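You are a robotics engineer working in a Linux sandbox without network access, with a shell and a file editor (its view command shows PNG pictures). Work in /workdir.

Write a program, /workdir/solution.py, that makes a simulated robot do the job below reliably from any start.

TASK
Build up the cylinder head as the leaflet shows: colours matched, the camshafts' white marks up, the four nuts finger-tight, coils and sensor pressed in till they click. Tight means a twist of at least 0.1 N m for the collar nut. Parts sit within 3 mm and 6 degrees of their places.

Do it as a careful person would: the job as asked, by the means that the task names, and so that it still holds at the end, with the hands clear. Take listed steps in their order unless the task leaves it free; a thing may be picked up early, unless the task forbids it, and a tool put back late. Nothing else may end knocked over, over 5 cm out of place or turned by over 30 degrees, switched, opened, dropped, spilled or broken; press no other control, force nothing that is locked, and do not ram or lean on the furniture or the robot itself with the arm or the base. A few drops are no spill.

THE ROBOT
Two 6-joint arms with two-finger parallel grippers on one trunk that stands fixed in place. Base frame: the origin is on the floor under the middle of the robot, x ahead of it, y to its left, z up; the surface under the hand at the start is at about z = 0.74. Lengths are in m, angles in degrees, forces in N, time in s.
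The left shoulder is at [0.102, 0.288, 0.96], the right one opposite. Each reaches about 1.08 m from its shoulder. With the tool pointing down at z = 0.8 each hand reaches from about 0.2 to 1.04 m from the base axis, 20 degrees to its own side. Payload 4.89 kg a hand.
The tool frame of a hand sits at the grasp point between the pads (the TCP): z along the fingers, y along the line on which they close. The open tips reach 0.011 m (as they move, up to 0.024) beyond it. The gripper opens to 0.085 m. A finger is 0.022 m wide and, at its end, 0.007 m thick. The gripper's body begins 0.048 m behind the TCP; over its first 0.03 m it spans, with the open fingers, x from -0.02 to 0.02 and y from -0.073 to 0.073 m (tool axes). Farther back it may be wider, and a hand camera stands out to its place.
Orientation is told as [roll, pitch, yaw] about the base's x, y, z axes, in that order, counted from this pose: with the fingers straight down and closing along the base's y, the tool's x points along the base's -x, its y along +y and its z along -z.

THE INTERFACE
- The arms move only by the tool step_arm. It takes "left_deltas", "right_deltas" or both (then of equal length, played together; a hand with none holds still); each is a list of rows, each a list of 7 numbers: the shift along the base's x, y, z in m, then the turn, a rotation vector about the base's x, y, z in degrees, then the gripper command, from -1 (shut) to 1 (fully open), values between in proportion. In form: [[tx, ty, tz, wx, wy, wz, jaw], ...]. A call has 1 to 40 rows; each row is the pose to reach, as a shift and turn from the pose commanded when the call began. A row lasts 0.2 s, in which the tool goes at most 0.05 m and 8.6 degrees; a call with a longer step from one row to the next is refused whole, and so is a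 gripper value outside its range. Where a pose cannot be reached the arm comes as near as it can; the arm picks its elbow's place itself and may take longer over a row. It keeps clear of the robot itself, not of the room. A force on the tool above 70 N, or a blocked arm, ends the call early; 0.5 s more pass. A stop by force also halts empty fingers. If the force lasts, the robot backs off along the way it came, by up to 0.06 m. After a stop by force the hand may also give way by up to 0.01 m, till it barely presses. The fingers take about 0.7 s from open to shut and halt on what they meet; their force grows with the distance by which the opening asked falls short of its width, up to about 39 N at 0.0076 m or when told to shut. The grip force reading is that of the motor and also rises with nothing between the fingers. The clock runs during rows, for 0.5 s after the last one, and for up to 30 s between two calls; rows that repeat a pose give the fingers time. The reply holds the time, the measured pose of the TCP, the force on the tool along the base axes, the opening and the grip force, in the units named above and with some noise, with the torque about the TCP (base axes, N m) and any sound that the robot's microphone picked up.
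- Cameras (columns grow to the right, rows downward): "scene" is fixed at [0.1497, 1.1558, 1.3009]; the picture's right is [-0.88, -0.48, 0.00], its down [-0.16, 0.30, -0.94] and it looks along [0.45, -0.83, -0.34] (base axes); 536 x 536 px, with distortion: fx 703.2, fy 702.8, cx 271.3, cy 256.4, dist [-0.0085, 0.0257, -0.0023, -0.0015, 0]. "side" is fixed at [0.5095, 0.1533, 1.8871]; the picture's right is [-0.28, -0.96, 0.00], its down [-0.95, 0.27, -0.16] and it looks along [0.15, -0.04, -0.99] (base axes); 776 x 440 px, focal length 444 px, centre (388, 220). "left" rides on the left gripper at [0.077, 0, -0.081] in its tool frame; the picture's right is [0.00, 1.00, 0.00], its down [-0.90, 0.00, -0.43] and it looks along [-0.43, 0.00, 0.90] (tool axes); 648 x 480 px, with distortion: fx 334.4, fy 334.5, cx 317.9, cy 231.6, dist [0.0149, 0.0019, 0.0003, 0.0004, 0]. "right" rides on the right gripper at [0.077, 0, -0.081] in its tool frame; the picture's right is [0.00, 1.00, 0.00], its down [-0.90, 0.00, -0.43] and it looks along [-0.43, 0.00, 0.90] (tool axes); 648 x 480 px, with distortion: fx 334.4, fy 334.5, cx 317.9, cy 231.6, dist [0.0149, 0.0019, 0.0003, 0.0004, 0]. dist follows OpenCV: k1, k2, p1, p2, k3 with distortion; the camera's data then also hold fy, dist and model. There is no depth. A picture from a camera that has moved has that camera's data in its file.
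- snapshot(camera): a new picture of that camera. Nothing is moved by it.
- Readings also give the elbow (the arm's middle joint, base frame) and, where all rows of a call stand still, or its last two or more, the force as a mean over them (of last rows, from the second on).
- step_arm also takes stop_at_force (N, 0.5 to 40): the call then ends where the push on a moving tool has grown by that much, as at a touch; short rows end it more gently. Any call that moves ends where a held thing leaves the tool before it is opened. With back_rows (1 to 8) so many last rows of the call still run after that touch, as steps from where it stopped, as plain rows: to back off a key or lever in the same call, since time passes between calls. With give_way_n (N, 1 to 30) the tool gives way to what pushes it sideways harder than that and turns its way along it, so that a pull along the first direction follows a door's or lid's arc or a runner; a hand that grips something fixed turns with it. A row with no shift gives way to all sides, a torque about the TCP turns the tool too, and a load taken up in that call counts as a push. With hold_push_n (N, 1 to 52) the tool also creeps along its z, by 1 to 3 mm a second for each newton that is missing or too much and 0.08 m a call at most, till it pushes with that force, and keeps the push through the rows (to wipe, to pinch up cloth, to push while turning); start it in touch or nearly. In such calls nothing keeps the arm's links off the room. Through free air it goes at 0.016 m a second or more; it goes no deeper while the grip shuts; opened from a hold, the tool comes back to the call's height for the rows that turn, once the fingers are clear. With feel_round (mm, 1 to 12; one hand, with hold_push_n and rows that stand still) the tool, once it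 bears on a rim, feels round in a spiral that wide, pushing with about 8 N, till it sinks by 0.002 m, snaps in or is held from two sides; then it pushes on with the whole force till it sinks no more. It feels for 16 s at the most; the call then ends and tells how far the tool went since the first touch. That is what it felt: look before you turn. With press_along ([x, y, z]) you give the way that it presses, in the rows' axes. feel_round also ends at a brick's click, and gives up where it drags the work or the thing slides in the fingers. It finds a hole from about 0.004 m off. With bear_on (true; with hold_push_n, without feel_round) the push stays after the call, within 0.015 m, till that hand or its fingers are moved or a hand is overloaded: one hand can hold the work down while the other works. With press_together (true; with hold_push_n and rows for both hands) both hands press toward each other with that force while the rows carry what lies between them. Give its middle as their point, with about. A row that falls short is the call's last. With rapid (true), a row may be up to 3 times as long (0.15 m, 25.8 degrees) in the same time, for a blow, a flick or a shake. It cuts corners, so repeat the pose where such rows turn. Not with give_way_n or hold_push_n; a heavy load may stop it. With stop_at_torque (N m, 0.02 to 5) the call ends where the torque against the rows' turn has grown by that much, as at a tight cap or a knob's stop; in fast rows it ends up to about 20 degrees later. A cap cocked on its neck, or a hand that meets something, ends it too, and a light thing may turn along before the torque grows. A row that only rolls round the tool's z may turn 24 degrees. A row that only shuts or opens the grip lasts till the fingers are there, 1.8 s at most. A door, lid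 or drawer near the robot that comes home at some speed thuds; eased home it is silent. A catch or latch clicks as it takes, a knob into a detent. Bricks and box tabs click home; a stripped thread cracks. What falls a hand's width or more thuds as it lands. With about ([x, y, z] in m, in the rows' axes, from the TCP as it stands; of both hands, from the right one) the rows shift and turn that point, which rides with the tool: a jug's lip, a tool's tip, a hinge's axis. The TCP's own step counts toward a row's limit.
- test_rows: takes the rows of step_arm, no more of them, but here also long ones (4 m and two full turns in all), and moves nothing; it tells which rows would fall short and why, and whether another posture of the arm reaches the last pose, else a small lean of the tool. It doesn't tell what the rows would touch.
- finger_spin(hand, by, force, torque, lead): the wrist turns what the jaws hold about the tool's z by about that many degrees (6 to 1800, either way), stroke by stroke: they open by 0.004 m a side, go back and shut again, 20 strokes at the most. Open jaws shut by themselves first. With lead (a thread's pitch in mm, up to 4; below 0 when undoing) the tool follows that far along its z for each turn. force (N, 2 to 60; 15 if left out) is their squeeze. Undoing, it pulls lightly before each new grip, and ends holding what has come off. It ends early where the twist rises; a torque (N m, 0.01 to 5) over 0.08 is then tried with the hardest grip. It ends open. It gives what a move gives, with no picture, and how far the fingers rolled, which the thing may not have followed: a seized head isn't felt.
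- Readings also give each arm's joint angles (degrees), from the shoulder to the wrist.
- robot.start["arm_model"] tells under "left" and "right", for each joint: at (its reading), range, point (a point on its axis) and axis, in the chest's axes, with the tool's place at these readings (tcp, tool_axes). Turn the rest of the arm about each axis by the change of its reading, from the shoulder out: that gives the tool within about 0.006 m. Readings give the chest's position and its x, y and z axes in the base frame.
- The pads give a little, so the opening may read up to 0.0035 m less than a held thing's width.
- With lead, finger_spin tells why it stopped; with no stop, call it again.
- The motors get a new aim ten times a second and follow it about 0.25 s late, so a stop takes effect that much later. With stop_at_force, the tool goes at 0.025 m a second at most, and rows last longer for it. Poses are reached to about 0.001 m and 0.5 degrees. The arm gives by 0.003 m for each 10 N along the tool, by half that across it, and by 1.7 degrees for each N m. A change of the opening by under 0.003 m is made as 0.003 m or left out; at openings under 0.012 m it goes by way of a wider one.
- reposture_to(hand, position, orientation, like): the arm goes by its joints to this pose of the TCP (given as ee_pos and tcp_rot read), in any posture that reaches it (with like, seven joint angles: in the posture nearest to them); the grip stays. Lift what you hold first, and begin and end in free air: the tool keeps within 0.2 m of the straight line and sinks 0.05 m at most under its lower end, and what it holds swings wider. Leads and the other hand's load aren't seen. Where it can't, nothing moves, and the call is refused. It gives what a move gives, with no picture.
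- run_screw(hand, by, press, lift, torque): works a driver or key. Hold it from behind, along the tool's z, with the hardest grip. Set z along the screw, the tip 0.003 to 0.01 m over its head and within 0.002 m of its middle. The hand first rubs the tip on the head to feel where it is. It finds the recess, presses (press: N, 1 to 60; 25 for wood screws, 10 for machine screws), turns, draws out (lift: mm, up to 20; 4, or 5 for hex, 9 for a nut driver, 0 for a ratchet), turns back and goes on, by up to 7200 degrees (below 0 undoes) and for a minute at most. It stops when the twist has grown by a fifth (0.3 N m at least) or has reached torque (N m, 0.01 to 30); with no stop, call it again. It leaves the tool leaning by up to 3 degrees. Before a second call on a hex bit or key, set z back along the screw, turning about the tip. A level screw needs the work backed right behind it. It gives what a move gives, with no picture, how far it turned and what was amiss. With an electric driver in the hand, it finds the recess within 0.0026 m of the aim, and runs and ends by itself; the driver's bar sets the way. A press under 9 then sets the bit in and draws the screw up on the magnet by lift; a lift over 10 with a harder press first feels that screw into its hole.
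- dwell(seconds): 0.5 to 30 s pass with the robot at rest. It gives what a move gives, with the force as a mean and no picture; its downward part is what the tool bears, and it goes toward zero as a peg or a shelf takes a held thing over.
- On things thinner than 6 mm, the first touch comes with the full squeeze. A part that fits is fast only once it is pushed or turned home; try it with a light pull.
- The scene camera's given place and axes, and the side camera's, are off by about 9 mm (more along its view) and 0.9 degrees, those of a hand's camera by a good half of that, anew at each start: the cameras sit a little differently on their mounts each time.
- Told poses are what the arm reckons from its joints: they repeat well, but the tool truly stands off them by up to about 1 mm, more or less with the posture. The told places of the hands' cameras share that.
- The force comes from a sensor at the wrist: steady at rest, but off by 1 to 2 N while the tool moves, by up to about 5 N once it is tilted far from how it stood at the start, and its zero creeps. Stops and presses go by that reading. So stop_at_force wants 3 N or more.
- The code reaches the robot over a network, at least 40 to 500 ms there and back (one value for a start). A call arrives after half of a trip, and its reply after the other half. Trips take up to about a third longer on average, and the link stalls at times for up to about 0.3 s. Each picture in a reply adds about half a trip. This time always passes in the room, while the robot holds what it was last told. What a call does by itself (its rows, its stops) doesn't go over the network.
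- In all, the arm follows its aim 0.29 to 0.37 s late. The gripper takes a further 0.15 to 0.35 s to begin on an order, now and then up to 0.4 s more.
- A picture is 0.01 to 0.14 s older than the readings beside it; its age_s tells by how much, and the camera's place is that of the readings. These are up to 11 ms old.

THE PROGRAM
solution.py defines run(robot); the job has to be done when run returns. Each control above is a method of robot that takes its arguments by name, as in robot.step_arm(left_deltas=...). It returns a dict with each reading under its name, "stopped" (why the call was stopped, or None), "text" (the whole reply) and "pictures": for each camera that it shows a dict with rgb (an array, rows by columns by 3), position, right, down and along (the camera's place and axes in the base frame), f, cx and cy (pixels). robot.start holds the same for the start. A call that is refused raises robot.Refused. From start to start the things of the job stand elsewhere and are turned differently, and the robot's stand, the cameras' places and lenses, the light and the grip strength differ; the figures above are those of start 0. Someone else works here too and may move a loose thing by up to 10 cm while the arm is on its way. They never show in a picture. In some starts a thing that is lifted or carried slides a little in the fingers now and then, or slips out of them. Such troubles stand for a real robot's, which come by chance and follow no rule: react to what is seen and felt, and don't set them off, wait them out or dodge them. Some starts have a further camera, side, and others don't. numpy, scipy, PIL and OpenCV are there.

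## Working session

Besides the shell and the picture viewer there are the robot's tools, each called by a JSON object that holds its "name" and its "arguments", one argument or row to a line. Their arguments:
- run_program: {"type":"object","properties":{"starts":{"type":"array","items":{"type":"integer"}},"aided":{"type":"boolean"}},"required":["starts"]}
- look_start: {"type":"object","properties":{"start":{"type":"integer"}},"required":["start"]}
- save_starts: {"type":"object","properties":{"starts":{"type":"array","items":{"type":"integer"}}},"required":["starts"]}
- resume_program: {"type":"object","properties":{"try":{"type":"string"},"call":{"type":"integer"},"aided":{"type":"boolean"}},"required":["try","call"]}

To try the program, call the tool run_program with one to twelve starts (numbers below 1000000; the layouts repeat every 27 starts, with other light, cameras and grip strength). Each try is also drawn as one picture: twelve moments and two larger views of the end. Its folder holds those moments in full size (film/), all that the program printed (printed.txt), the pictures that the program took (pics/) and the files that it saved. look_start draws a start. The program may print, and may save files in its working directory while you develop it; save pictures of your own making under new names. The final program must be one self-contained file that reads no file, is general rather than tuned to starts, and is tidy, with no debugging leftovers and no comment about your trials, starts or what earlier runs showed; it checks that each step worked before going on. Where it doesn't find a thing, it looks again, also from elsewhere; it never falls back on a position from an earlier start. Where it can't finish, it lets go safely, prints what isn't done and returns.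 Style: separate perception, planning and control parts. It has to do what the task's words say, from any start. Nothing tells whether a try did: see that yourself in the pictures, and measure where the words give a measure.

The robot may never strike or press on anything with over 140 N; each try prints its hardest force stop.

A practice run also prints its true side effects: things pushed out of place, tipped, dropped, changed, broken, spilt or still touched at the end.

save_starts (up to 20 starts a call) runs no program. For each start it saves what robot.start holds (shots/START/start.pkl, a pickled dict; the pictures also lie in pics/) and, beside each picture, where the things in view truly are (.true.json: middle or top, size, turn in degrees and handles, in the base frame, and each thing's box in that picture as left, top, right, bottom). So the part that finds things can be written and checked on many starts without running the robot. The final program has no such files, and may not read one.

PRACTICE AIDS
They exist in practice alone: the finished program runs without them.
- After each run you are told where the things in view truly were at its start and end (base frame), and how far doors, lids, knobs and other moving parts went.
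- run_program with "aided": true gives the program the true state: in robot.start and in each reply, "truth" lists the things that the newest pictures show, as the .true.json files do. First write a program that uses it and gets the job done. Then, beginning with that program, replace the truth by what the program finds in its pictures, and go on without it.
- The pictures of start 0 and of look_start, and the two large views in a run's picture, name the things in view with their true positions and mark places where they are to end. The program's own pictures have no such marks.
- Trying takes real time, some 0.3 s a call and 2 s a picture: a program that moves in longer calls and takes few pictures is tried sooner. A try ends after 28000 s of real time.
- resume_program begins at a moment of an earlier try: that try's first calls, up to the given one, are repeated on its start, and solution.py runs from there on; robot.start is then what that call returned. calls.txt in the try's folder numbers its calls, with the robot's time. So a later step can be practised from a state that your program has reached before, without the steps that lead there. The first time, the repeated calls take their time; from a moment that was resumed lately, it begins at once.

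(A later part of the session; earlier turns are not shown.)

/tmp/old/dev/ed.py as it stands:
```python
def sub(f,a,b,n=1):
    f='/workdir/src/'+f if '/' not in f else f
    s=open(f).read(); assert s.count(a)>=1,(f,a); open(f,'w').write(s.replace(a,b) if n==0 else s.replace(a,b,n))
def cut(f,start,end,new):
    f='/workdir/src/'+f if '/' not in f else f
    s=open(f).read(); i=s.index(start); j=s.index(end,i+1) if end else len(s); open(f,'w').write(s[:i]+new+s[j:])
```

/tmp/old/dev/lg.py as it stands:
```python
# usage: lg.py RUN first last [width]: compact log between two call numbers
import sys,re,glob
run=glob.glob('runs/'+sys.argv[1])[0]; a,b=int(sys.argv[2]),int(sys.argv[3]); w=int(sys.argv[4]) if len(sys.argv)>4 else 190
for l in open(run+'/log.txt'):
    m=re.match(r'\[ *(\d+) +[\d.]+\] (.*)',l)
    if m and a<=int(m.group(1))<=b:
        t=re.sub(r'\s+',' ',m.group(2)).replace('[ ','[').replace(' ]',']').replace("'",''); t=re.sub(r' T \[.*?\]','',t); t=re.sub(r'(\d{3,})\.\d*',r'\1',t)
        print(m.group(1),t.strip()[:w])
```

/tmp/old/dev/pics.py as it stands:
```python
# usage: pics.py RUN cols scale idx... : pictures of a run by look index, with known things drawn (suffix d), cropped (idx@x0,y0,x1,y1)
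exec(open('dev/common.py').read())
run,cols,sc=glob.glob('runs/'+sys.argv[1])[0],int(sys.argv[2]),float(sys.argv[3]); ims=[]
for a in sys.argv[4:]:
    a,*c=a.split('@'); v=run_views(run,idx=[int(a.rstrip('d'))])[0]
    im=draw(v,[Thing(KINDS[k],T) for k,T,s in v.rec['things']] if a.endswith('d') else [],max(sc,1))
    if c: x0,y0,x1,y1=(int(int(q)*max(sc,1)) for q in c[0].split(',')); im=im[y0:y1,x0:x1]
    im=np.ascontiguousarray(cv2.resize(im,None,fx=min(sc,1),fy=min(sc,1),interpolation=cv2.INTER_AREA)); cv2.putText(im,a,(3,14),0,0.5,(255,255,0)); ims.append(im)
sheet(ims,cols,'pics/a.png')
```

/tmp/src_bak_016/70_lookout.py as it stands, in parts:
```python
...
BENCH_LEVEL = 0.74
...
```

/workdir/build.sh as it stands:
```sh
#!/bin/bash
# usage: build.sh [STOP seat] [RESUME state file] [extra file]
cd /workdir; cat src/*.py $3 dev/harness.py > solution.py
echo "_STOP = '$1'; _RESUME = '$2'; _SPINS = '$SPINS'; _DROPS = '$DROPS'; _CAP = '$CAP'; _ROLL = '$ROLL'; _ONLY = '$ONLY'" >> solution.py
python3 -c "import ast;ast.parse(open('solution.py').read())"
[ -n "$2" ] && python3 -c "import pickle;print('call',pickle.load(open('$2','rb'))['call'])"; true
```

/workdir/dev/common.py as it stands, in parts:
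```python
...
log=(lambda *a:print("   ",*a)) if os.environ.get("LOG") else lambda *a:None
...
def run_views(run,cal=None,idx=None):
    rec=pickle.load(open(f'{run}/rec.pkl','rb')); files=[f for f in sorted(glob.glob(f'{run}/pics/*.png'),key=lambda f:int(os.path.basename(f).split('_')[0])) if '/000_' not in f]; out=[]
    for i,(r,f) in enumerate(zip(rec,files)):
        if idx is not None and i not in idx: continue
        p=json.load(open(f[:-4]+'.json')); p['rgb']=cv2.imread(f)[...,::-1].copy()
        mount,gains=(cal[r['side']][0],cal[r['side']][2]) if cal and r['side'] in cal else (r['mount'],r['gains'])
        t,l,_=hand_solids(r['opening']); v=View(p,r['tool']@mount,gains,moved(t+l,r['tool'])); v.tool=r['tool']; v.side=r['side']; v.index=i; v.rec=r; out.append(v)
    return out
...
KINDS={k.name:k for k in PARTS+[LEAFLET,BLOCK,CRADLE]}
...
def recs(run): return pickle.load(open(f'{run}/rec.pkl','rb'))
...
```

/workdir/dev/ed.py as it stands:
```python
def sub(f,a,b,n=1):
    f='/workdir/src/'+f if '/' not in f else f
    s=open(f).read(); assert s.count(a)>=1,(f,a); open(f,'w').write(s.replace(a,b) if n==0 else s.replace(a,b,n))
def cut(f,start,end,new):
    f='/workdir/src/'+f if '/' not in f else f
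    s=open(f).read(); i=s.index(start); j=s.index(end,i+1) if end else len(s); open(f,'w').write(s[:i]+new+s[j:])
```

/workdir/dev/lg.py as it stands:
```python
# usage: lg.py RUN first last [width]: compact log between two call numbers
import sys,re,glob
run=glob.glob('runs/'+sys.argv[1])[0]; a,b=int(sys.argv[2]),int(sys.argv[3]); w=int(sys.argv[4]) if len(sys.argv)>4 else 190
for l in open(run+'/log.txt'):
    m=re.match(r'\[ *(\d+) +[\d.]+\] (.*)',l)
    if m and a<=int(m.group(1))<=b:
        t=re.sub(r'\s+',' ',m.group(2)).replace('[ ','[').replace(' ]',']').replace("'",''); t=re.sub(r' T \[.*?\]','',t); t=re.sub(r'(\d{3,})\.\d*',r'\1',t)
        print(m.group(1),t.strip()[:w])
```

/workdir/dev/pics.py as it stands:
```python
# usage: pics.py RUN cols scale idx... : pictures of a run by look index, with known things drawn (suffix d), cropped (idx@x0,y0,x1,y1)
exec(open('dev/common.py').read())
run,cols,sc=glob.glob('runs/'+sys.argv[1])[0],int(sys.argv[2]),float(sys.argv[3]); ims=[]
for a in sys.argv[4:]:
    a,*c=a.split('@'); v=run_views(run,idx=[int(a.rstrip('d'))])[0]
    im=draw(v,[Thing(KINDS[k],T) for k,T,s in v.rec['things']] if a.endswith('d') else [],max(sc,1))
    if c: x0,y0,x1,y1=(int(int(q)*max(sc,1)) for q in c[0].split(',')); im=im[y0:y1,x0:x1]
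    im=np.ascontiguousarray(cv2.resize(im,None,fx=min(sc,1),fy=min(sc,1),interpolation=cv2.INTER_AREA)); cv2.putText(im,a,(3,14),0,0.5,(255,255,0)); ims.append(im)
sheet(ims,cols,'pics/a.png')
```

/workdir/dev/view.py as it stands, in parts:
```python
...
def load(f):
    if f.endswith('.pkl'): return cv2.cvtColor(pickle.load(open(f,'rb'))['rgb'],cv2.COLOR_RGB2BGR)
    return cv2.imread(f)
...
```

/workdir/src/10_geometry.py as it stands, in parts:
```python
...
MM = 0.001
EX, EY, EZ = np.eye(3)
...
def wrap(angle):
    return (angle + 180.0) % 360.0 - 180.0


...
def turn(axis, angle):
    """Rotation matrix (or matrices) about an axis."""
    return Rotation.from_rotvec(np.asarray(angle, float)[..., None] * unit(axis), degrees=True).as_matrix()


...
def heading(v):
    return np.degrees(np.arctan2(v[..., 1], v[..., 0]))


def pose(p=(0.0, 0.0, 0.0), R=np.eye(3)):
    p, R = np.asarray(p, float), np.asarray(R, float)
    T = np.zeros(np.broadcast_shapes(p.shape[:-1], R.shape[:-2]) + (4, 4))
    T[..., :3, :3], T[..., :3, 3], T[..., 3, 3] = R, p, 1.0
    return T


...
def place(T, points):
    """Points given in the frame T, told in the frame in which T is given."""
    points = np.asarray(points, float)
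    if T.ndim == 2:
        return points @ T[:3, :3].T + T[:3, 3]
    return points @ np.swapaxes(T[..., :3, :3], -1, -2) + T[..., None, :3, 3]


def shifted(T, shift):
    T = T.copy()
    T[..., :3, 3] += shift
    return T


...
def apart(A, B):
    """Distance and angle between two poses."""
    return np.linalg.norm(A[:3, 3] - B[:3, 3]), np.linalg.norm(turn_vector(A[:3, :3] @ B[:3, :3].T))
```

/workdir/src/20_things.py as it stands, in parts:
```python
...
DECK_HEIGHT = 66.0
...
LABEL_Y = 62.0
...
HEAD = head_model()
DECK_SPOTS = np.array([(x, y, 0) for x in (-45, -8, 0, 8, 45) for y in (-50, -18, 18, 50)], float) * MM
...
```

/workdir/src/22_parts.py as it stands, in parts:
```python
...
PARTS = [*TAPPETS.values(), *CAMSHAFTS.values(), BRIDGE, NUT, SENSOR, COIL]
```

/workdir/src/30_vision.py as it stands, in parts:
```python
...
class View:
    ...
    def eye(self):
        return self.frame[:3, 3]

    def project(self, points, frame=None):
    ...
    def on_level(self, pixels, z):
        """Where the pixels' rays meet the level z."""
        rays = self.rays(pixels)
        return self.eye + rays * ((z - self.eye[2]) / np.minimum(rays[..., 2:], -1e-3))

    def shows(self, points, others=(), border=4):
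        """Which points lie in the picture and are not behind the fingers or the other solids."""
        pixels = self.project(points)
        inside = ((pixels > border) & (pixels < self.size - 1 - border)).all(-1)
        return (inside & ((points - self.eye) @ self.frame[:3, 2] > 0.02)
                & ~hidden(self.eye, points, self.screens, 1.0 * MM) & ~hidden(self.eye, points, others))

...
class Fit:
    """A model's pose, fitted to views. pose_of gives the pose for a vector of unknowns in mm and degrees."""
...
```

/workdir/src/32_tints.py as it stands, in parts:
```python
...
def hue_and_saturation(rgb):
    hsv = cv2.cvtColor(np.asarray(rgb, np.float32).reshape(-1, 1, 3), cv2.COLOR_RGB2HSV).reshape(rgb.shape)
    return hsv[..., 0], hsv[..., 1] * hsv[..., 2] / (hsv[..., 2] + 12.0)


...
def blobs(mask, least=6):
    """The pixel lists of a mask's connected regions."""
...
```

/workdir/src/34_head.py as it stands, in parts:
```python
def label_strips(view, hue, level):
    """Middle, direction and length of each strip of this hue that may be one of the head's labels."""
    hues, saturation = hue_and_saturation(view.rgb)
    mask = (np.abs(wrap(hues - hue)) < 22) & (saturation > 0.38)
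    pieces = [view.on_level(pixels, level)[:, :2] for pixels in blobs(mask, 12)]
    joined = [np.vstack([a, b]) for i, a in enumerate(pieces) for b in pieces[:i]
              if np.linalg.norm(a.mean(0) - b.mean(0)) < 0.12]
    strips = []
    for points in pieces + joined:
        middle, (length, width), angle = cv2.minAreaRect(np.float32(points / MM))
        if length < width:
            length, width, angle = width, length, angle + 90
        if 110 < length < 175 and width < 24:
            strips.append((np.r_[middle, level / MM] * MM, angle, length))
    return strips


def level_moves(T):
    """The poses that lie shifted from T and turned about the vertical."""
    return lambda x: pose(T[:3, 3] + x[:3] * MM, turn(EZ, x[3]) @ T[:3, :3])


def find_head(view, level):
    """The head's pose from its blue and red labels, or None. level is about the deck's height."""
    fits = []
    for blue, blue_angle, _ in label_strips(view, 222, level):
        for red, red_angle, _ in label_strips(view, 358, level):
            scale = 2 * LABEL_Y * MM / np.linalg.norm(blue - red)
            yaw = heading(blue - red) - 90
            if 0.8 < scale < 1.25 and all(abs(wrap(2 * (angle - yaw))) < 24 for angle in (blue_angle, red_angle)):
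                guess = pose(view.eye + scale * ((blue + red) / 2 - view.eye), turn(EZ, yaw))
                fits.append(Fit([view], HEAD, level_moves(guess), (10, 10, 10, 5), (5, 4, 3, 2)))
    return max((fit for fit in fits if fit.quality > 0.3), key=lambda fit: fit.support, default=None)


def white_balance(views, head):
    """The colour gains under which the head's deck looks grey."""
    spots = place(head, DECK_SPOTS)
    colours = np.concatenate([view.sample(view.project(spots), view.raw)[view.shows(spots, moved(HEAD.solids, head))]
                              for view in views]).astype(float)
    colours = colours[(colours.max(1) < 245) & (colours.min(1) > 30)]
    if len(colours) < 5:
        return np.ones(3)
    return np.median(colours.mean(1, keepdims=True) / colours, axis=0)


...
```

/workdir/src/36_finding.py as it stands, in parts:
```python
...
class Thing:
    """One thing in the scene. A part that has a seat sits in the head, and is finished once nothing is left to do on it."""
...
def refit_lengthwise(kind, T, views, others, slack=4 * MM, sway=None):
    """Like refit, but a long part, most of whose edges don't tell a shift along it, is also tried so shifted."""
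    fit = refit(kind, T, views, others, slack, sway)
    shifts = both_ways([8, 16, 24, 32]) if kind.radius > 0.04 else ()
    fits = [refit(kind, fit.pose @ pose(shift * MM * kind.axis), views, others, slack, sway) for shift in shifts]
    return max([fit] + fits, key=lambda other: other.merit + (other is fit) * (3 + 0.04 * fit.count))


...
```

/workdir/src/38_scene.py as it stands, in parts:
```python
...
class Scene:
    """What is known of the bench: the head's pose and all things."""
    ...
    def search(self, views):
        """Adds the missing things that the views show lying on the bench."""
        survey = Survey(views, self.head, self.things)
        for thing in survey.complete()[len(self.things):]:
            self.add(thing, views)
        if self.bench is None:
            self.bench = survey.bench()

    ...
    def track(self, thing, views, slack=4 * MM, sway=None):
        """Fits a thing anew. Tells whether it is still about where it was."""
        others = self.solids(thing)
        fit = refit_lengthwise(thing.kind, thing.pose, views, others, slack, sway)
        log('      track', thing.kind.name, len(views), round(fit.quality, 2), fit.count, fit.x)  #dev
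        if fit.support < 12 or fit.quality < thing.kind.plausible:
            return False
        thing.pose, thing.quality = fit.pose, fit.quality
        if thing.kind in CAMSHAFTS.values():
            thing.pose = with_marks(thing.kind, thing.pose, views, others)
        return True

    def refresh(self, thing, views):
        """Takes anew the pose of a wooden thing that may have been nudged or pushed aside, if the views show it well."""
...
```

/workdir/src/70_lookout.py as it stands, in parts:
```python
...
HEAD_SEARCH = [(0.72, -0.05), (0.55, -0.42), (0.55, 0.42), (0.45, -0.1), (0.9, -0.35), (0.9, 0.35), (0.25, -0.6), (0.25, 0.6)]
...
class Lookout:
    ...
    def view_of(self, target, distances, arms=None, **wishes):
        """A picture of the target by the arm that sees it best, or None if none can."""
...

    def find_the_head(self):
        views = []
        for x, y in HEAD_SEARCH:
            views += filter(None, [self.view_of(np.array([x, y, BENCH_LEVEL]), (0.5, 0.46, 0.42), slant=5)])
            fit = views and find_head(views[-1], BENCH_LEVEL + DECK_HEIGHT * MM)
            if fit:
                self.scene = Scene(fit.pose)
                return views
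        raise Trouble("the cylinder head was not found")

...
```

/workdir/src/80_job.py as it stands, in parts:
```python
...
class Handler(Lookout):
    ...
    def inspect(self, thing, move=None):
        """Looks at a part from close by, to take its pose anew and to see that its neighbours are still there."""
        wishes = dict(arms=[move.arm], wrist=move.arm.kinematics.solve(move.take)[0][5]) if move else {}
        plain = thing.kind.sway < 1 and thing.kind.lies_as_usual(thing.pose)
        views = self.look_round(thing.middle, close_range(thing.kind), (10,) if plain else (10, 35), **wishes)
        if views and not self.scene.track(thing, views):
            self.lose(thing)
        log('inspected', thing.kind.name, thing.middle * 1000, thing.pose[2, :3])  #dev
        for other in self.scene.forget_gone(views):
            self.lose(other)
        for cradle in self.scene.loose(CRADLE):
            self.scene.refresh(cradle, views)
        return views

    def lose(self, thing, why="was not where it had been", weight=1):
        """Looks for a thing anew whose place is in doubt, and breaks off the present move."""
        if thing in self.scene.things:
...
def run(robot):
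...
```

View /workdir/pics/a.png

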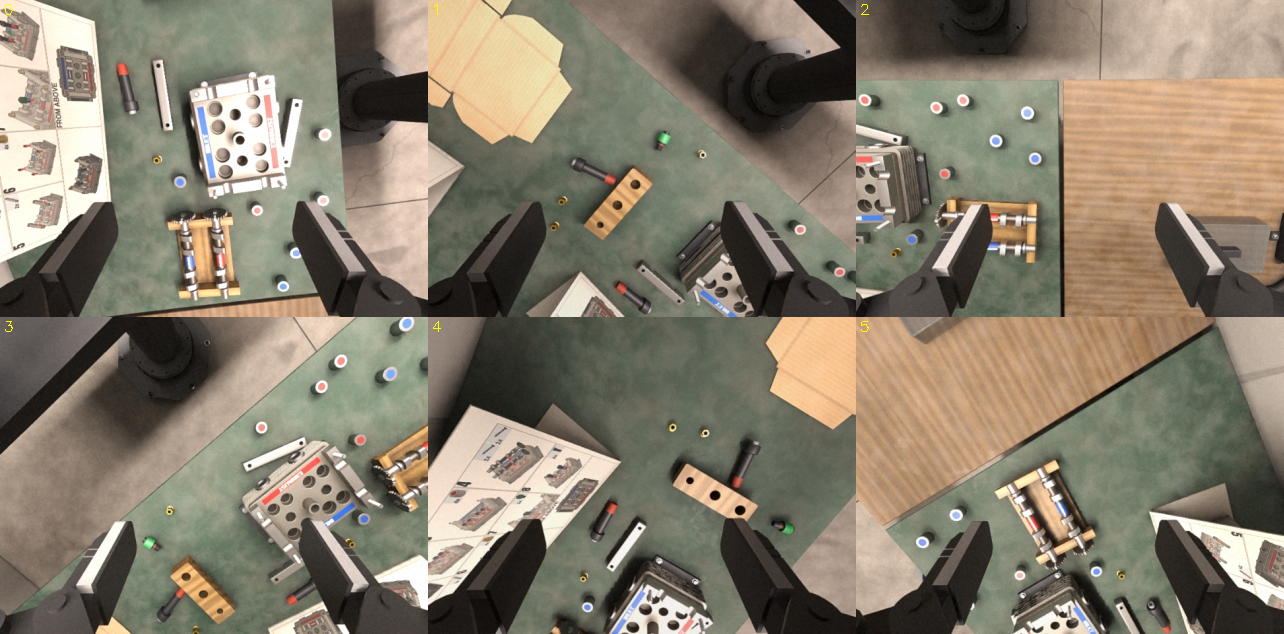

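```bash
cd /workdir; cat > /tmp/e2.py <<'EOF'
exec(open('dev/ed.py').read())
cut('src/34_head.py','def label_strips','def level_moves','''def label_strips(view, hue, level, least):
    """Middle and direction of each strip of this hue, and at least this saturation, that may be one of the head's labels."""
    hues, saturation = hue_and_saturation(view.rgb)
    mask = (np.abs(wrap(hues - hue)) < 22) & (saturation > least)
    pieces = [view.on_level(pixels, level)[:, :2] for pixels in sorted(blobs(mask, 12), key=len)[-40:]]
    joined = [np.vstack([a, b]) for i, a in enumerate(pieces) for b in pieces[:i]
              if np.linalg.norm(a.mean(0) - b.mean(0)) < 0.12]
    strips = []
    for points in pieces + joined:
        middle, (length, width), angle = cv2.minAreaRect(np.float32(points / MM))
        if length < width:
            length, width, angle = width, length, angle + 90
        if 110 < length < 175 and width < 24:
            strips.append((np.r_[middle, level / MM] * MM, angle))
    return strips


''')
cut('src/34_head.py','def find_head','def white_balance','''def head_guesses(view, level):
    """Rough poses of the head in batches, the likelier first: from both its labels, also if glare pales them, then from one."""
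    lone = []
    for least in (0.38, 0.26, 0.17):
        blues, reds = (label_strips(view, hue, level, least) for hue in (222, 358))
        pairs = [(view.eye + scale * ((blue + red) / 2 - view.eye), yaw)
                 for (blue, blue_angle), (red, red_angle) in product(blues, reds)
                 for scale, yaw in [(2 * LABEL_Y * MM / np.linalg.norm(blue - red), heading(blue - red) - 90)]
                 if 0.8 < scale < 1.25 and all(abs(wrap(2 * (angle - yaw))) < 24 for angle in (blue_angle, red_angle))]
        yield pairs[:12]
        lone += [(middle - side * LABEL_Y * MM * turn(EZ, yaw) @ EY, yaw)
                 for side, strips in ((1, blues), (-1, reds)) for middle, angle in strips[:3] for yaw in (angle, angle + 180)]
    yield lone


def find_head(view, level):
    """The head's pose, fitted to a view, or None. level is about the deck's height."""
    for guesses in head_guesses(view, level):
        fits = [Fit([view], HEAD, level_moves(pose(middle, turn(EZ, yaw))), (10, 10, 10, 5), (5, 4, 3, 2)) for middle, yaw in guesses]
        fits = [fit for fit in fits if fit.quality > 0.4 and fit.support > 100]
        if fits:
            return max(fits, key=lambda fit: fit.support)
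    return None


''')
cut('src/70_lookout.py','    def find_the_head','            fit = views and','''    def find_the_head(self):
        views = []
        for slant, (x, y) in product((5, 25), HEAD_SEARCH):
            views += filter(None, [self.view_of(np.array([x, y, BENCH_LEVEL]), (0.5, 0.46, 0.42), slant=slant)])
''')
EOF
python3 /tmp/e2.py; cat > dev/t_head.py <<'EOF'
exec(open('/workdir/dev/common.py').read())
def one(run):
    f=run+'/state_bluetappet1.pkl'; H=pickle.load(open(f,'rb'))['head'] if os.path.exists(f) else None
    R=recs(run); out=[]
    for v in run_views(run,idx=range(min(len(R),8))):
        if v.eye[2]<1.12: continue
        t=time.time(); fit=find_head(v,BENCH_LEVEL+DECK_HEIGHT*MM); t=time.time()-t
        seen=v.shows(place(H,DECK_SPOTS)).mean() if H is not None else -1
        out.append((run[5:],v.index,seen,t)+((fit.quality,fit.support,*(apart(fit.pose,H) if H is not None else (0,0))) if fit else (0,0,0,0)))
    return out
from multiprocessing import Pool
runs=[r for r in sorted(glob.glob('runs/01[5-9]_*')+glob.glob('runs/02[013]_*')) if os.path.exists(r+'/rec.pkl') and (os.path.exists(r+'/state_bluetappet1.pkl') or '161' in r)]
A=sum(Pool(2).map(one,runs),[]); F=[a for a in A if a[4]]
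print(len(runs),'runs',len(A),'views',len(F),'found; max time',round(max(a[3] for a in A),1))
print('fully seen but missed',[a[:2] for a in A if a[2]>0.95 and not a[4]])
print('wrong',[(a[:2],round(a[4],2),round(a[5]),round(a[6]*1000),round(a[7])) for a in F if a[6]>0.02 or a[7]>4])
print('quality pct',np.percentile([a[4] for a in F],[0,5,50]),'support',np.percentile([a[5] for a in F],[0,5,50]),'err',np.percentile([a[6]*1000 for a in F],[50,95,100]))
print([(a[1],round(a[4],2)) for a in A if '161' in a[0]])
EOF
python3 dev/t_head.py; python3 dev/sum.py 023 | cut -c1-330
```

```text
73 runs 471 views 162 found; max time 0.8
fully seen but missed []
wrong []
quality pct [0.58 0.79 0.9 ] support [102.   156.35 412.02] err [ 7.03 15.15 18.21]
[(0, np.float64(0.86)), (1, 0), (2, 0), (3, np.float64(0.86)), (4, np.float64(0.88)), (5, 0), (6, 0), (7, 0)]
===== 023_start147 layout 12

 #red camshaft: <246> FOUND red camshaft [804 243 771] [1. 0.02 0.] 0.58 stage 0
 #bridge 1: <281> FELT ROUND [-1.42 0.45 0.22] [0.1 -0.8 -1.] True
 #nut 2: <339> FOUND nut [622 -202 746] [-0. 0.01 1.] 0.88 stage 0
 #coil 2: <541> real time 1527 cpu 116
===== 023_start152 layout 17

 #blue tappet 1: <52> SLIP <64> FOUND blue tappet [416 -42 751] [-0.03 0.03 1.] 0.84 stage 0
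 #blue tappet 2: <97> FELT ROUND [0.06 -1.37 -0.16] [-0.9 1.2 1.3] True
 #coil 2: <521> real time 1604 cpu 120
===== 023_start154 layout 19

 #blue tappet 2: <79> FOUND blue tappet [682 -298 752] [-0.01 -0.01 1.] 0.75 stage 0
 #blue camshaft: <232> TRUE UP 6.921299209201534 stroke 6.9 opening 0.057 leans [3. 3.92]
 #bridge 2: <293> SLID [0.38 0.11 1.28 -0.24 -0.38 2.9]
 #nut 4: <393> SLIP <405> FOUND nut [716 -236 747] [-0.02 0.02 1.] 0.73 stage 0
 #coil 2: <561> real time 1624 cpu 108
===== 023_start157 layout 22

 #blue tappet 2: <91> FOUND blue tappet [680 272 751] [0.01 -0.01 1.] 0.75 stage 1
 #red tappet 2: <172> FELT ROUND [-0.31 1.09 2.] [0.4 0.4 1.3] True
 #red camshaft: <304> TRUE UP 17 stroke 18 opening 0.0234 leans [15. 32]
 #nut 4: <391> SLID [0.87 0.42 12 -0.47 -2.19 0.05] <392> SLIP <405> FOUND nut [645 -184 747] [1. -0.01 -0.07] 0.67 stage 0 <432> FOUND nut [545 57 747] [-0.01 0. 1.] 0.88 stage 0
 #coil 2: <561> real time 1629 cpu 183
===== 023_start159 layout 24

 #coil 2: <490> real time 1428 cpu 83
===== 023_start160 layout 25

 #blue camshaft: <243> FOUND blue camshaft [730 153 758] [-0.63 -0.77 0.08] 0.71 stage 0
 #nut 2: <428> FOUND nut [655. -420 746] [-0.01 0.01 1.] 0.86 stage 1
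 #nut 3: <463> FOUND nut [652 -269 747] [-0.01 -0.01 1.] 0.89 stage 0
 #coil 2: <661> real time 1971 cpu 302
===== 023_start161 layout 26
 <25> TROUBLE the cylinder head was not found <> * 1000, [a.offset * 1000 for a in self.arms]); return <> raise Trouble("the cylinder head was not found") <> <run_path>.Trouble: the cylinder head was not found <26> real time 42 cpu 1
===== 023_start172 layout 10

 #coil 2: <514> real time 1507 cpu 80
===== 023_start176 layout 14

 #blue tappet 2: <83> FOUND blue tappet [647 195 752] [0. 0.01 1.] 0.84 stage 0
 #coil 2: <550> real time 1672 cpu 118
===== 023_start177 layout 15
 <83> found {'coil': 1} head [814 24 805] [array([0.28, 0.27, 0.2]), array([-0.28, -0.27, -0.2])]
 #blue tappet 3: <137> FELT ROUND [-1.05 0.65 0.99] [0.1 0. 0.9] True
 #nut 1: <353> FELT ROUND [-0.33 0.32 8.65] [0.7 0.8 0.5] True
 #nut 4: <413> FELT ROUND [0.76 0.15 8.38] [-0.4 0.2 0.4] True
 #coil 1: <478> MISSED True 0.0464 0.03 <491> FOUND coil [811 -363 752] [1. 0. 0.06] 0.67 stage 0
 #coil 2: <597> real time 1808 cpu 141
===== 023_start178 layout 16

 #coil 2: <512> real time 1486 cpu 91
===== 023_start179 layout 17

 #coil 2: <505> FOUND coil [376 -19 753] [1. 0. 0.06] 0.74 stage 0 <542> real time 1634 cpu 145
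```

```bash
cd /workdir; python3 dev/lg.py 023_start177 470 493 170 | grep -v "^[0-9]* \. [lr] [0-9]* \[" | head -50; cat src/36_finding.py | sed -n 1,251p | grep -v '^$' | sed -n 60,215p
```

```text
472 . look right 111
474 . look right 112
474 track coil 2 0.62 255 [0.03 0.26 0.14 0.49 -0.02 0.19]
474 inspected coil [811 -363 753] [1. 0. 0.06]
474 == coil 1 right cost 3.4 final True lean 50 37 to [0. 0. 1.]
477 . look right 113
477 track coil 1 0.66 130 [0.33 0.17 -0.02 0.1 -0. -0.]
477 track coil 3 0.66 386 [-0.16 -0.09 -0.08 0.05 -0.01 -0.02]
477 last look [0.15 0.08 -0.24]
478 . r 7 {stop_at_force: 5} [813 -317 789] [0.2 49.8 88.8] F [0.7 1.4 2.6] w 46.4 0.1 stopped in row 4 (right hand): the force on the tool changed by as much as was asked; t
478 MISSED True 0.0464 0.03
483 . look right 114
485 . look right 115
487 . look right 116
487 CANDIDATE coil [811 -363 752] [1. 0. 0.06] 0.75
489 . look right 117
491 . look right 118
491 track coil 2 0.65 265 [-0.17 0.3 0.46 -0.06 0. 0.05]
491 FOUND coil [811 -363 752] [1. 0. 0.06] 0.67 stage 0
491 TROUBLE a coil was not where it had been
    def add(self, things):
        self.things += things
        self.known += solids_of(things)
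        for view in self.views:
            self.open[view] &= ~view.covered(solids_of(things), 1.5 * MM)
    def missing(self, kind):
        return kind.count - sum(thing.kind is kind for thing in self.things)
    def complete(self):
        """The known things and all others that the views show."""
        if self.missing(LEAFLET):
            self.find_leaflet()
        candidates = self.tinted_parts()
        self.accept(candidates, 0.5)
        self.accept([thing for thing in candidates if thing.kind in CAMSHAFTS.values()], 0.38)
        for kind in (BLOCK, CRADLE):
            if self.missing(kind):
                self.find_wooden(kind)
        self.accept([thing for thing in candidates if thing.kind.share], 0.38)
        self.accept(self.left_overs(), 0.58)
        return self.things
    def accept(self, candidates, least):
        """Takes on the best candidates that get in nothing's way."""
        for thing in best_first(candidates):
            if thing.quality > least and self.missing(thing.kind) and self.admits(thing):
                self.add([thing])
    def admits(self, thing):
        """Whether a candidate has its tint, gets in nothing's way and is not a picture on the leaflet."""
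        skin, middle = place(thing.pose, thing.kind.skin), place(inverse(self.head), thing.middle)
        height = skin[:, 2].min() - self.level
        leaflet = solids_of(other for other in self.things if other.kind is LEAFLET)
        if height < -12 * MM or any(map(thing.overlaps, self.things)) or any(solid.distance(middle) < -5 * MM for solid in HEAD.solids):
            return False
        if height > 5 * MM and any(solid.distance(skin).min() < 12 * MM for solid in leaflet):
            return False
        tinted = [view.tints[thing.kind.tint][view.covered(thing.solids) & ~view.covered(view.screens)]
                  for view in self.seeing(thing.middle)]
        return np.concatenate(tinted + [[0]]).mean() >= thing.kind.share
    def seeing(self, point):
        return [view for view in self.views if view.shows(point[None], self.known, -30)[0]]
    def votes(self, tint, points, views):
        """Whether the views show the tint at these points, from -1 to 1; 0 where none shows the point."""
        votes, voters = 0.0, 0.0
        for view in views:
            cells = view.cells(view.project(points))
            voters = voters + self.open[view][cells]
            votes = votes + self.open[view][cells] * (2.0 * view.tints[tint][cells] - 1)
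        return votes / np.maximum(voters, 1)
    def tint_scores(self, kind, poses, views):
        """How well the tints at a kind's spots agree with each of these poses, from -1 to 1."""
        total = sum(weight * self.votes(tint, place(poses, points), views).mean(1) for tint, points, weight in kind.spots)
        return total / sum(abs(weight) for _, _, weight in kind.spots)
    def in_zone(self, points):
        local = place(inverse(self.head), points)[..., :2] / MM
        return ((local > ZONE[:, 0]) & (local < ZONE[:, 1])).all(-1)
    def rated(self, kind, T):
        """A large thing, fitted from about T and rated by its edges and its tints."""
        fit = refit(kind, T, self.views, self.known, 8 * MM)
        return Thing(kind, fit.pose, fit.quality * self.tint_scores(kind, fit.pose[None], self.views)[0])
    def sweep(self, kind, places, yaws):
        """Candidates for a large thing, from trying it at all these places and headings."""
        poses = pose(places[:, None], turn(EZ, yaws)[None]).reshape(-1, 4, 4)
        scores = np.concatenate([self.tint_scores(kind, batch, self.views)
                                 for batch in np.array_split(poses, len(poses) // 2000 + 1)])
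        found = []
        while len(found) < 5 and scores.max() > 0.25:
            best = poses[np.argmax(scores)]
            scores[(np.linalg.norm(poses[:, :3, 3] - best[:3, 3], axis=1) < 0.03 * (1 + len(found)))] = -1
            found.append(self.rated(kind, best))
        for best in best_first(found)[:1]:
            found += [self.rated(kind, best.pose @ pose(0.015 * way)) for way in (EX, -EX, EY, -EY)]
        return best_first(found)
    def find_leaflet(self):
        places = place(self.head, grid(range(-210, 211, 14), range(100, 440, 12), [-DECK_HEIGHT]) * MM)
        found = self.sweep(LEAFLET, places, heading(self.head[:3, 0]) + np.arange(-28, 29, 4.0))
        self.add([thing for thing in found[:1] if thing.quality > 0.22])
    def find_wooden(self, kind):
        places = zone_points(self.head, 11)
        near = places[:, None] + grid([-22, 0, 22], [-22, 0, 22], [kind.mark[2] / MM]) * MM
        places = places[self.votes("wood", near, self.views).mean(1) > -0.4]
        found = self.sweep(kind, places, np.arange(0, 180, 7.5)) if len(places) else []
        self.add([thing for thing in found[:1] if thing.quality > 0.22])
    def seeds(self, view, mask, least, most):
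        """The middles of the mask's blobs that measure between these areas in square mm."""
        size = (view.eye[2] - self.level) / view.focal[0]
        mask = cv2.morphologyEx(np.uint8(mask & self.open[view]), cv2.MORPH_CLOSE, disc(6 * MM / size))
        found = []
        for pixels in blobs(mask, 4):
            area = len(pixels) * (view.pixel_size(view.on_level(pixels.mean(0), self.level)) / MM) ** 2
            if least < area < most:
                found.append(pixels.mean(0))
        return found
    def guesses(self, kind, view, pixel, mark, rests):
        """The likeliest poses of a thing whose mark shows at this pixel."""
        for rest in rests:
            height = place(rest, mark)[2]
            point = view.on_level(pixel, self.level + height)
            if not self.in_zone(point):
                continue
            yaws = np.arange(0.0, 360.0, 4.0)
            poses = pose(point, turn(EZ, yaws)) @ pose(R=rest[:3, :3]) @ pose(-mark)
            if abs(rest[2, 2]) > 0.9 and kind is not BRIDGE:
                yield from poses[[0, 7]] if kind is NUT else poses[:1]
            elif not kind.spots:
                yield from poses[::10]
            else:
                scores = self.tint_scores(kind, poses, [view])
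                scores = (np.roll(scores, 1) + 2 * scores + np.roll(scores, -1)) / 4
                peaks = np.flatnonzero((scores >= np.roll(scores, 1)) & (scores > np.roll(scores, -1))
                                       & (scores > max(scores.max() - 0.4, 0.25)))
                yield from poses[peaks[np.argsort(-scores[peaks])[:3]]]
    def attempt(self, kind, view, pixel, mark, rests):
        """The best fit, if any, of a kind to a blob, checked in all views."""
        fits = [refit(kind, T, [view], self.known) for T in self.guesses(kind, view, pixel, mark, rests)]
        fits = sorted((fit for fit in fits if fit.quality > 0.3 and fit.count > 15), key=lambda fit: -fit.support)[:3]
        fits = [refit(kind, fit.pose, [view] + [v for v in self.seeing(place(fit.pose, kind.middle)) if v is not view],
                      self.known, max(3, kind.sway) * MM) for fit in fits]
        return [likeliest(kind, fits)] if fits else []
    def tinted_parts(self):
        """Candidates for the missing parts, resting as usual, at the blobs of their tints."""
        candidates = []
        for view in self.views:
            for tint, least, most in SEED_AREAS:
                kinds = [kind for kind in PARTS if kind.tint == tint and self.missing(kind)]
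                for pixel in self.seeds(view, view.tints[tint], least, most) if kinds else ():
                    sure = solids_of(thing for thing in candidates if thing.quality > 0.62)
                    if not hidden(view.eye, view.on_level(pixel, self.level)[None], sure).any():
                        candidates += [thing for kind in kinds
                                       for thing in self.attempt(kind, view, pixel, kind.mark, kind.rests[:kind.usual])]
        return candidates
    def left_overs(self):
        """Candidates for the missing small parts, resting in any way, on whatever else is not bench."""
        kinds, candidates = [kind for kind in PARTS if self.missing(kind) and kind.radius < 0.07], []
        for view in self.views if kinds else ():
            left_over = cv2.morphologyEx(np.uint8(~view.tints["bench"] & self.open[view]), cv2.MORPH_OPEN, disc(3))
            for pixel in self.seeds(view, left_over > 0, 60, 4500):
                candidates += [thing for kind in kinds for thing in self.attempt(kind, view, pixel, kind.middle, kind.rests)]
        return candidates
    def bench(self):
        """The outline of what the views show of the bench within the zone."""
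        points = zone_points(self.head, 10)
        near = points[:, None] + grid([-4, 4], [-4, 4], [0]) * MM
        green = (self.votes("bench", near, self.views) > 0.5).all(1).reshape(-1, round(np.ptp(ZONE[0]) / 10))
        green = cv2.morphologyEx(np.uint8(green), cv2.MORPH_OPEN, np.ones((3, 3), np.uint8))
        return cv2.convexHull(np.float32(points[green.ravel() > 0, :2]))
SEED_AREAS = (("blue", 30, 1600), ("red", 30, 1600), ("green", 60, 1600), ("brass", 15, 500), ("hole", 12, 130))
```

```bash
cd /workdir; python3 dev/pics.py 023_start177 2 1 113d 111d
```

```text
(no output)
```

View /workdir/pics/a.png

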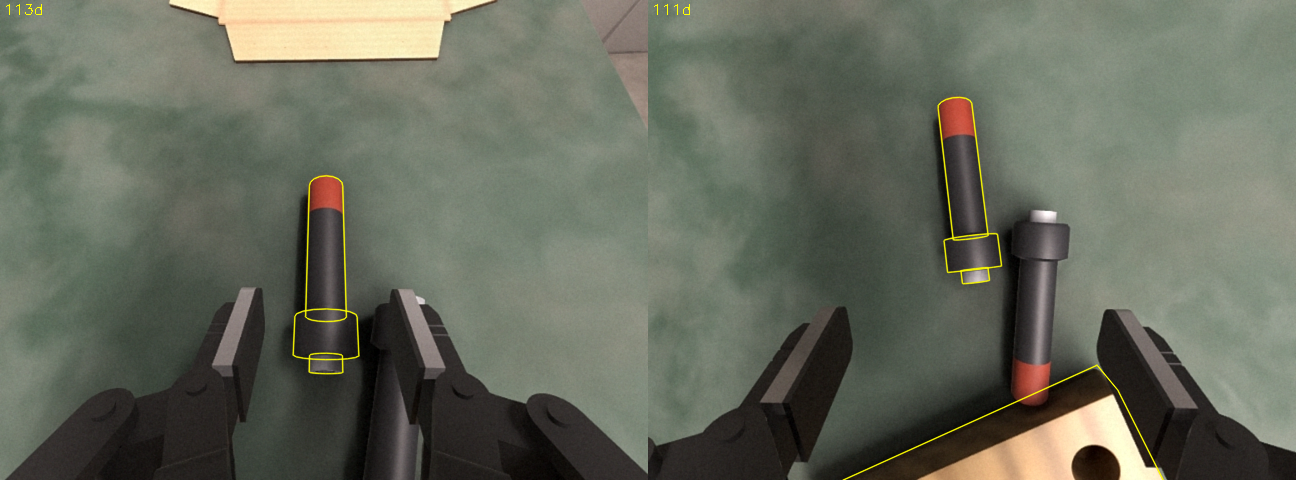

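```bash
cd /workdir; python3 - <<'EOF'
exec(open('dev/ed.py').read())
sub('src/80_job.py','''            self.scene.refresh(cradle, views)
        return views
''','''            self.scene.refresh(cradle, views)
        if views and any(map(self.scene.missing, PARTS)):
            self.scene.search(views)
        return views
''')
EOF
python3 dev/lg.py 023_start160 400 430 150 | grep -v "^[0-9]* \. [lr] [0-9]* \[" | head -24; echo; python3 dev/lg.py 023_start147 228 246 150 | grep -v "^[0-9]* \. [lr] [0-9]* \[" | head -20
```

```text
400 . finger_spin l {by: 1200, lead: 1.25, torque: 0.25} [875 64.7 881] [-0.1 0.8 -165] F [-0.5 0.1 -0.9] w 20.0 0.1 fingers rolled: 1050 | strokes: 7
401 . finger_spin l {by: 1200, lead: 1.25, torque: 0.25} [875 65.1 880] [0.3 0.5 -165] F [-1. -0.6 -0.9] w 20.0 0.0 fingers rolled: 900 | strokes: 6
402 . finger_spin l {by: 1200, lead: 1.25, torque: 0.25} [874 65.2 879] [0.2 -1. -25.9] F [-0.4 -0.8 -0.8] w 20.0 0.0 fingers rolled: 202 | strokes: 4 | s
402 spun 2152 the twist at the wrist rose to the torque asked for 2052
404 #### STATE before nut 2 call 404 real 1075
407 . look left 106
407 track nut 1 0.0 57 [-0.23 0.08 -0. -0. 0. -0.96]
410 . look right 107
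412 . look right 108
414 . look right 109
414 CANDIDATE nut [655 -425 741] [-0. -0.02 1.] 0.79
416 . look right 110
418 . look right 111
418 track nut 2 0.34 113 [0.91 1.77 -4.7 -2.21 -3.01 -1.01]
420 . look right 112
422 . look right 113
424 . look right 114
424 CANDIDATE nut [655 -420 746] [-0.01 0.01 1.] 0.8
426 . look right 115
428 . look right 116
428 track nut 2 0.89 114 [-0.12 -0.15 0.32 0.43 0.42 -1.22]
428 FOUND nut [655 -420 746] [-0.01 0.01 1.] 0.86 stage 1
428 TROUBLE a nut was not where it had been
430 . look right 117

228 . look left 61
228 track red camshaft 2 0.36 359 [0.9 -0.28 -1.69 -2.47 3.8 -0.2]
228 inspected red camshaft [802 242 783] [0.99 0.08 0.09]
228 == red camshaft left cost 2.2 final True lean 13 16 to [1. 0. 0.]
231 . look left 62
231 track red camshaft 1 0.37 158 [0.01 1.1 -0.58 -0.66 4.48 -0.41]
231 track red camshaft 3 0.33 500 [0.39 -0.9 -2.91 -2.09 -3.96 -0.04]
231 == red camshaft left cost 2.4 final True lean 20 16 to [1. 0. 0.]
233 . look left 63
233 track red camshaft 1 0.37 151 [-0.77 0.08 -0.99 0.06 -0.4 -0.71]
233 track red camshaft 2 0.32 308 [0.45 -0.89 -2.78 -2.38 -2.55 -0.42]
233 == red camshaft left cost 2.4 final True lean 22 16 to [1. 0. 0.]
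235 . look left 64
235 track red camshaft 1 0.37 147 [-0.28 -0.88 -1.94 -1.12 -5.45 -0.29]
235 track red camshaft 2 0.41 320 [0.95 -1.09 -3.21 -2.83 -4.14 -0.15]
235 last look [0.84 -2.02 -5.52]
235 MOVED
238 . look left 65
240 . look left 66
242 . look left 67
```

```bash
cd /workdir; sed -n 1,62p src/36_finding.py | grep -v '^$'; python3 dev/lg.py 023_start147 220 228 150 | grep -v "^[0-9]* \. [lr] [0-9]* \["; python3 - <<'EOF'
exec(open('/workdir/dev/common.py').read())
import re
# survey error of camshafts, and quality of their inspections
for run in sorted(glob.glob('runs/02[013]_*')):
    f=run+'/state_bluetappet1.pkl'
    if not os.path.exists(f): continue
    st=pickle.load(open(f,'rb')); cams={k[0]:(round(T[2,3]*1000),round(np.degrees(np.arcsin(T[2,2])),1)) for k,T,s in st['things'] if 'camshaft' in k}
    q=re.findall(r'track (\w)\w* camshaft 2 ([\d.]+) .*\n.*inspected',open(run+'/log.txt').read())
    odd=[c for c in cams.values() if not (abs(c[0]-771.5)<4 and abs(c[1])<1.5 or abs(c[0]-758)<4 and abs(c[1]-4.6)<1.5)]
    if odd or any(float(x[1])<0.5 for x in q): print(run[5:],cams,q)
EOF
```

```text
# ======================================================================================
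# PERCEPTION: finding the loose things
# ======================================================================================
class Thing:
    """One thing in the scene. A part that has a seat sits in the head, and is finished once nothing is left to do on it."""
    def __init__(self, kind, T, quality=1.0):
        self.kind, self.pose, self.quality, self.seat, self.finished = kind, T, quality, None, False
    @property
    def solids(self):
        return moved(self.kind.solids, self.pose)
    @property
    def middle(self):
        return place(self.pose, self.kind.middle)
    def overlaps(self, other):
        if np.linalg.norm(self.middle - other.middle) > self.kind.radius + other.kind.radius:
            return False
        return any(solid.distance(np.array([core.frame[:3, 3] for core in b.solids])).min() < -1.5 * MM
                   for a, b in ((self, other), (other, self)) for solid in a.solids)
def solids_of(things):
    return [solid for thing in things for solid in thing.solids]
def best_first(things):
    return sorted(things, key=lambda thing: -thing.quality)
def free_moves(T, centre):
    """The poses that lie shifted from T and turned about a point of the thing, along and about the base's axes."""
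    pivot = pose(place(T, centre))
    rest = inverse(pivot) @ T
    return lambda x: pivot @ small_move(x) @ rest
def reaches_for(views, point, slack):
    """Search widths in pixels, narrowing from this slack."""
    first = np.clip(slack / min(view.pixel_size(point) for view in views), 2.0, 16.0)
    return np.geomspace(first, 2.0, 2 + int(np.log(first / 2) / 0.5))
def refit(kind, T, views, others, slack=4 * MM, sway=None):
    """A thing's pose, fitted anew from about T."""
    sway = kind.sway if sway is None else sway
    side = 2 * slack / MM
    spread = (side, side, sway, sway, sway, np.degrees(2 * slack / kind.radius))
    return Fit(views, kind, free_moves(T, kind.middle), spread, reaches_for(views, T[:3, 3], slack), others)
def refit_lengthwise(kind, T, views, others, slack=4 * MM, sway=None):
    """Like refit, but a long part, most of whose edges don't tell a shift along it, is also tried so shifted."""
    fit = refit(kind, T, views, others, slack, sway)
    shifts = both_ways([8, 16, 24, 32]) if kind.radius > 0.04 else ()
    fits = [refit(kind, fit.pose @ pose(shift * MM * kind.axis), views, others, slack, sway) for shift in shifts]
    return max([fit] + fits, key=lambda other: other.merit + (other is fit) * (3 + 0.04 * fit.count))
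220 . l 9 {stop_at_force: 8.0} [804 -23.5 848] [-10.1 -4.8 -89.2] F [0.1 -0.5 -1.9] w 18.5 37.2 stopped in row 9 (left hand): the force on the tool change
220 lowered [-0.02 0.3 0.12] [0.1 -0.5 -1.9]
223 . look left 59
223 sits blue camshaft 1 0.62 142 52 [12] [-0.21 0.84 0.25 0.05 0. -0.24]
223 roll 1.6591408512599861
223 #### STATE before red camshaft call 223 real 407
226 . look left 60
228 . look left 61
228 track red camshaft 2 0.36 359 [0.9 -0.28 -1.69 -2.47 3.8 -0.2]
228 inspected red camshaft [802 242 783] [0.99 0.08 0.09]
228 == red camshaft left cost 2.2 final True lean 13 16 to [1. 0. 0.]
020_start136 {'b': (765, np.float64(1.0)), 'r': (759, np.float64(4.1))} [('b', '0.69'), ('r', '0.69'), ('r', '0.62')]
020_start139 {'b': (772, np.float64(0.6)), 'r': (764, np.float64(4.4))} [('b', '0.63'), ('b', '0.53'), ('r', '0.41'), ('r', '0.62')]
021_start147 {'b': (772, np.float64(0.1)), 'r': (779, np.float64(1.0))} [('b', '0.59'), ('r', '0.58')]
021_start153 {'b': (773, np.float64(0.2)), 'r': (773, np.float64(0.2))} [('b', '0.63'), ('b', '0.46'), ('b', '0.67'), ('r', '0.66')]
021_start156 {'b': (771, np.float64(-0.0)), 'r': (772, np.float64(-0.0))} [('b', '0.61'), ('b', '0.46'), ('b', '0.62'), ('r', '0.63')]
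023_start147 {'b': (772, np.float64(0.1)), 'r': (784, np.float64(2.3))} [('b', '0.6'), ('r', '0.36'), ('r', '0.58')]
023_start159 {'r': (772, np.float64(1.0)), 'b': (763, np.float64(2.5))} [('b', '0.62'), ('r', '0.67')]
```

```bash
cd /workdir; python3 - <<'EOF'
exec(open('dev/ed.py').read())
sub('src/38_scene.py','''        fit = refit_lengthwise(thing.kind, thing.pose, views, others, slack, sway)
''','''        fit = refit_lengthwise(thing.kind, thing.pose, views, others, slack, sway)
        if fit.quality < 0.5 and len(views) > 1:
            fits = [refit_lengthwise(thing.kind, shifted(thing.pose, rise * MM * EZ), views, others, slack, sway) for rise in (-12, -6, 6)]
            fit = max([fit] + fits, key=lambda other: other.quality + 0.08 * (other is fit))
''')
EOF
cat > dev/t_track.py <<'EOF'
exec(open('/workdir/dev/common.py').read())
import re
def one(run):
    L=open(run+'/log.txt').read().split('\n'); R=recs(run); out=[]
    for i,l in enumerate(L):
        m=re.search(r'track (.*) 2 ([\d.]+) ',l)
        if m and float(m[2])<0.5 and 'inspected' in L[i+1]+L[i+2] and 'look' in L[i-1]:
            k=int(L[i-1].split()[-1]); V=run_views(run,idx=[k-1,k]); r=R[k]
            sc=Scene(r['head']); sc.things=[Thing(KINDS[n],T) for n,T,s in r['things']]
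            th=min([t for t in sc.things if t.kind.name==m[1]],key=lambda t:np.linalg.norm(V[1].project(t.middle)-[320,200]))
            b=th.pose; t=time.time(); ok=sc.track(th,V); out.append(f'{run[5:]} {m[1]} was {m[2]} now {th.quality:.2f} {ok} {np.round(place(b,th.kind.middle)*1000)} -> {np.round(th.middle*1000)} tilt {np.degrees(np.arcsin(th.pose[2,2])):.1f} {time.time()-t:.1f}s')
    return out
from multiprocessing import Pool
print('\n'.join(sum(Pool(2).map(one,[r for r in sorted(glob.glob('runs/02[013]_*')) if os.path.exists(r+'/rec.pkl')]),[])))
EOF
python3 dev/t_track.py
```

```text
020_start139 red camshaft was 0.41 now 0.41 True [847. 179. 764.] -> [851. 180. 769.] tilt 1.3 1.7s
021_start153 blue camshaft was 0.46 now 0.46 True [656.  85. 759.] -> [654.  86. 757.] tilt 5.2 1.8s
021_start156 blue camshaft was 0.46 now 0.46 True [705. 135. 759.] -> [705. 136. 756.] tilt 5.6 1.6s
023_start147 red camshaft was 0.36 now 0.62 True [801. 234. 784.] -> [804. 244. 772.] tilt 0.4 1.7s
```

```bash
cd /workdir; CAP=4200 ./build.sh
```

```text
(no output)
```

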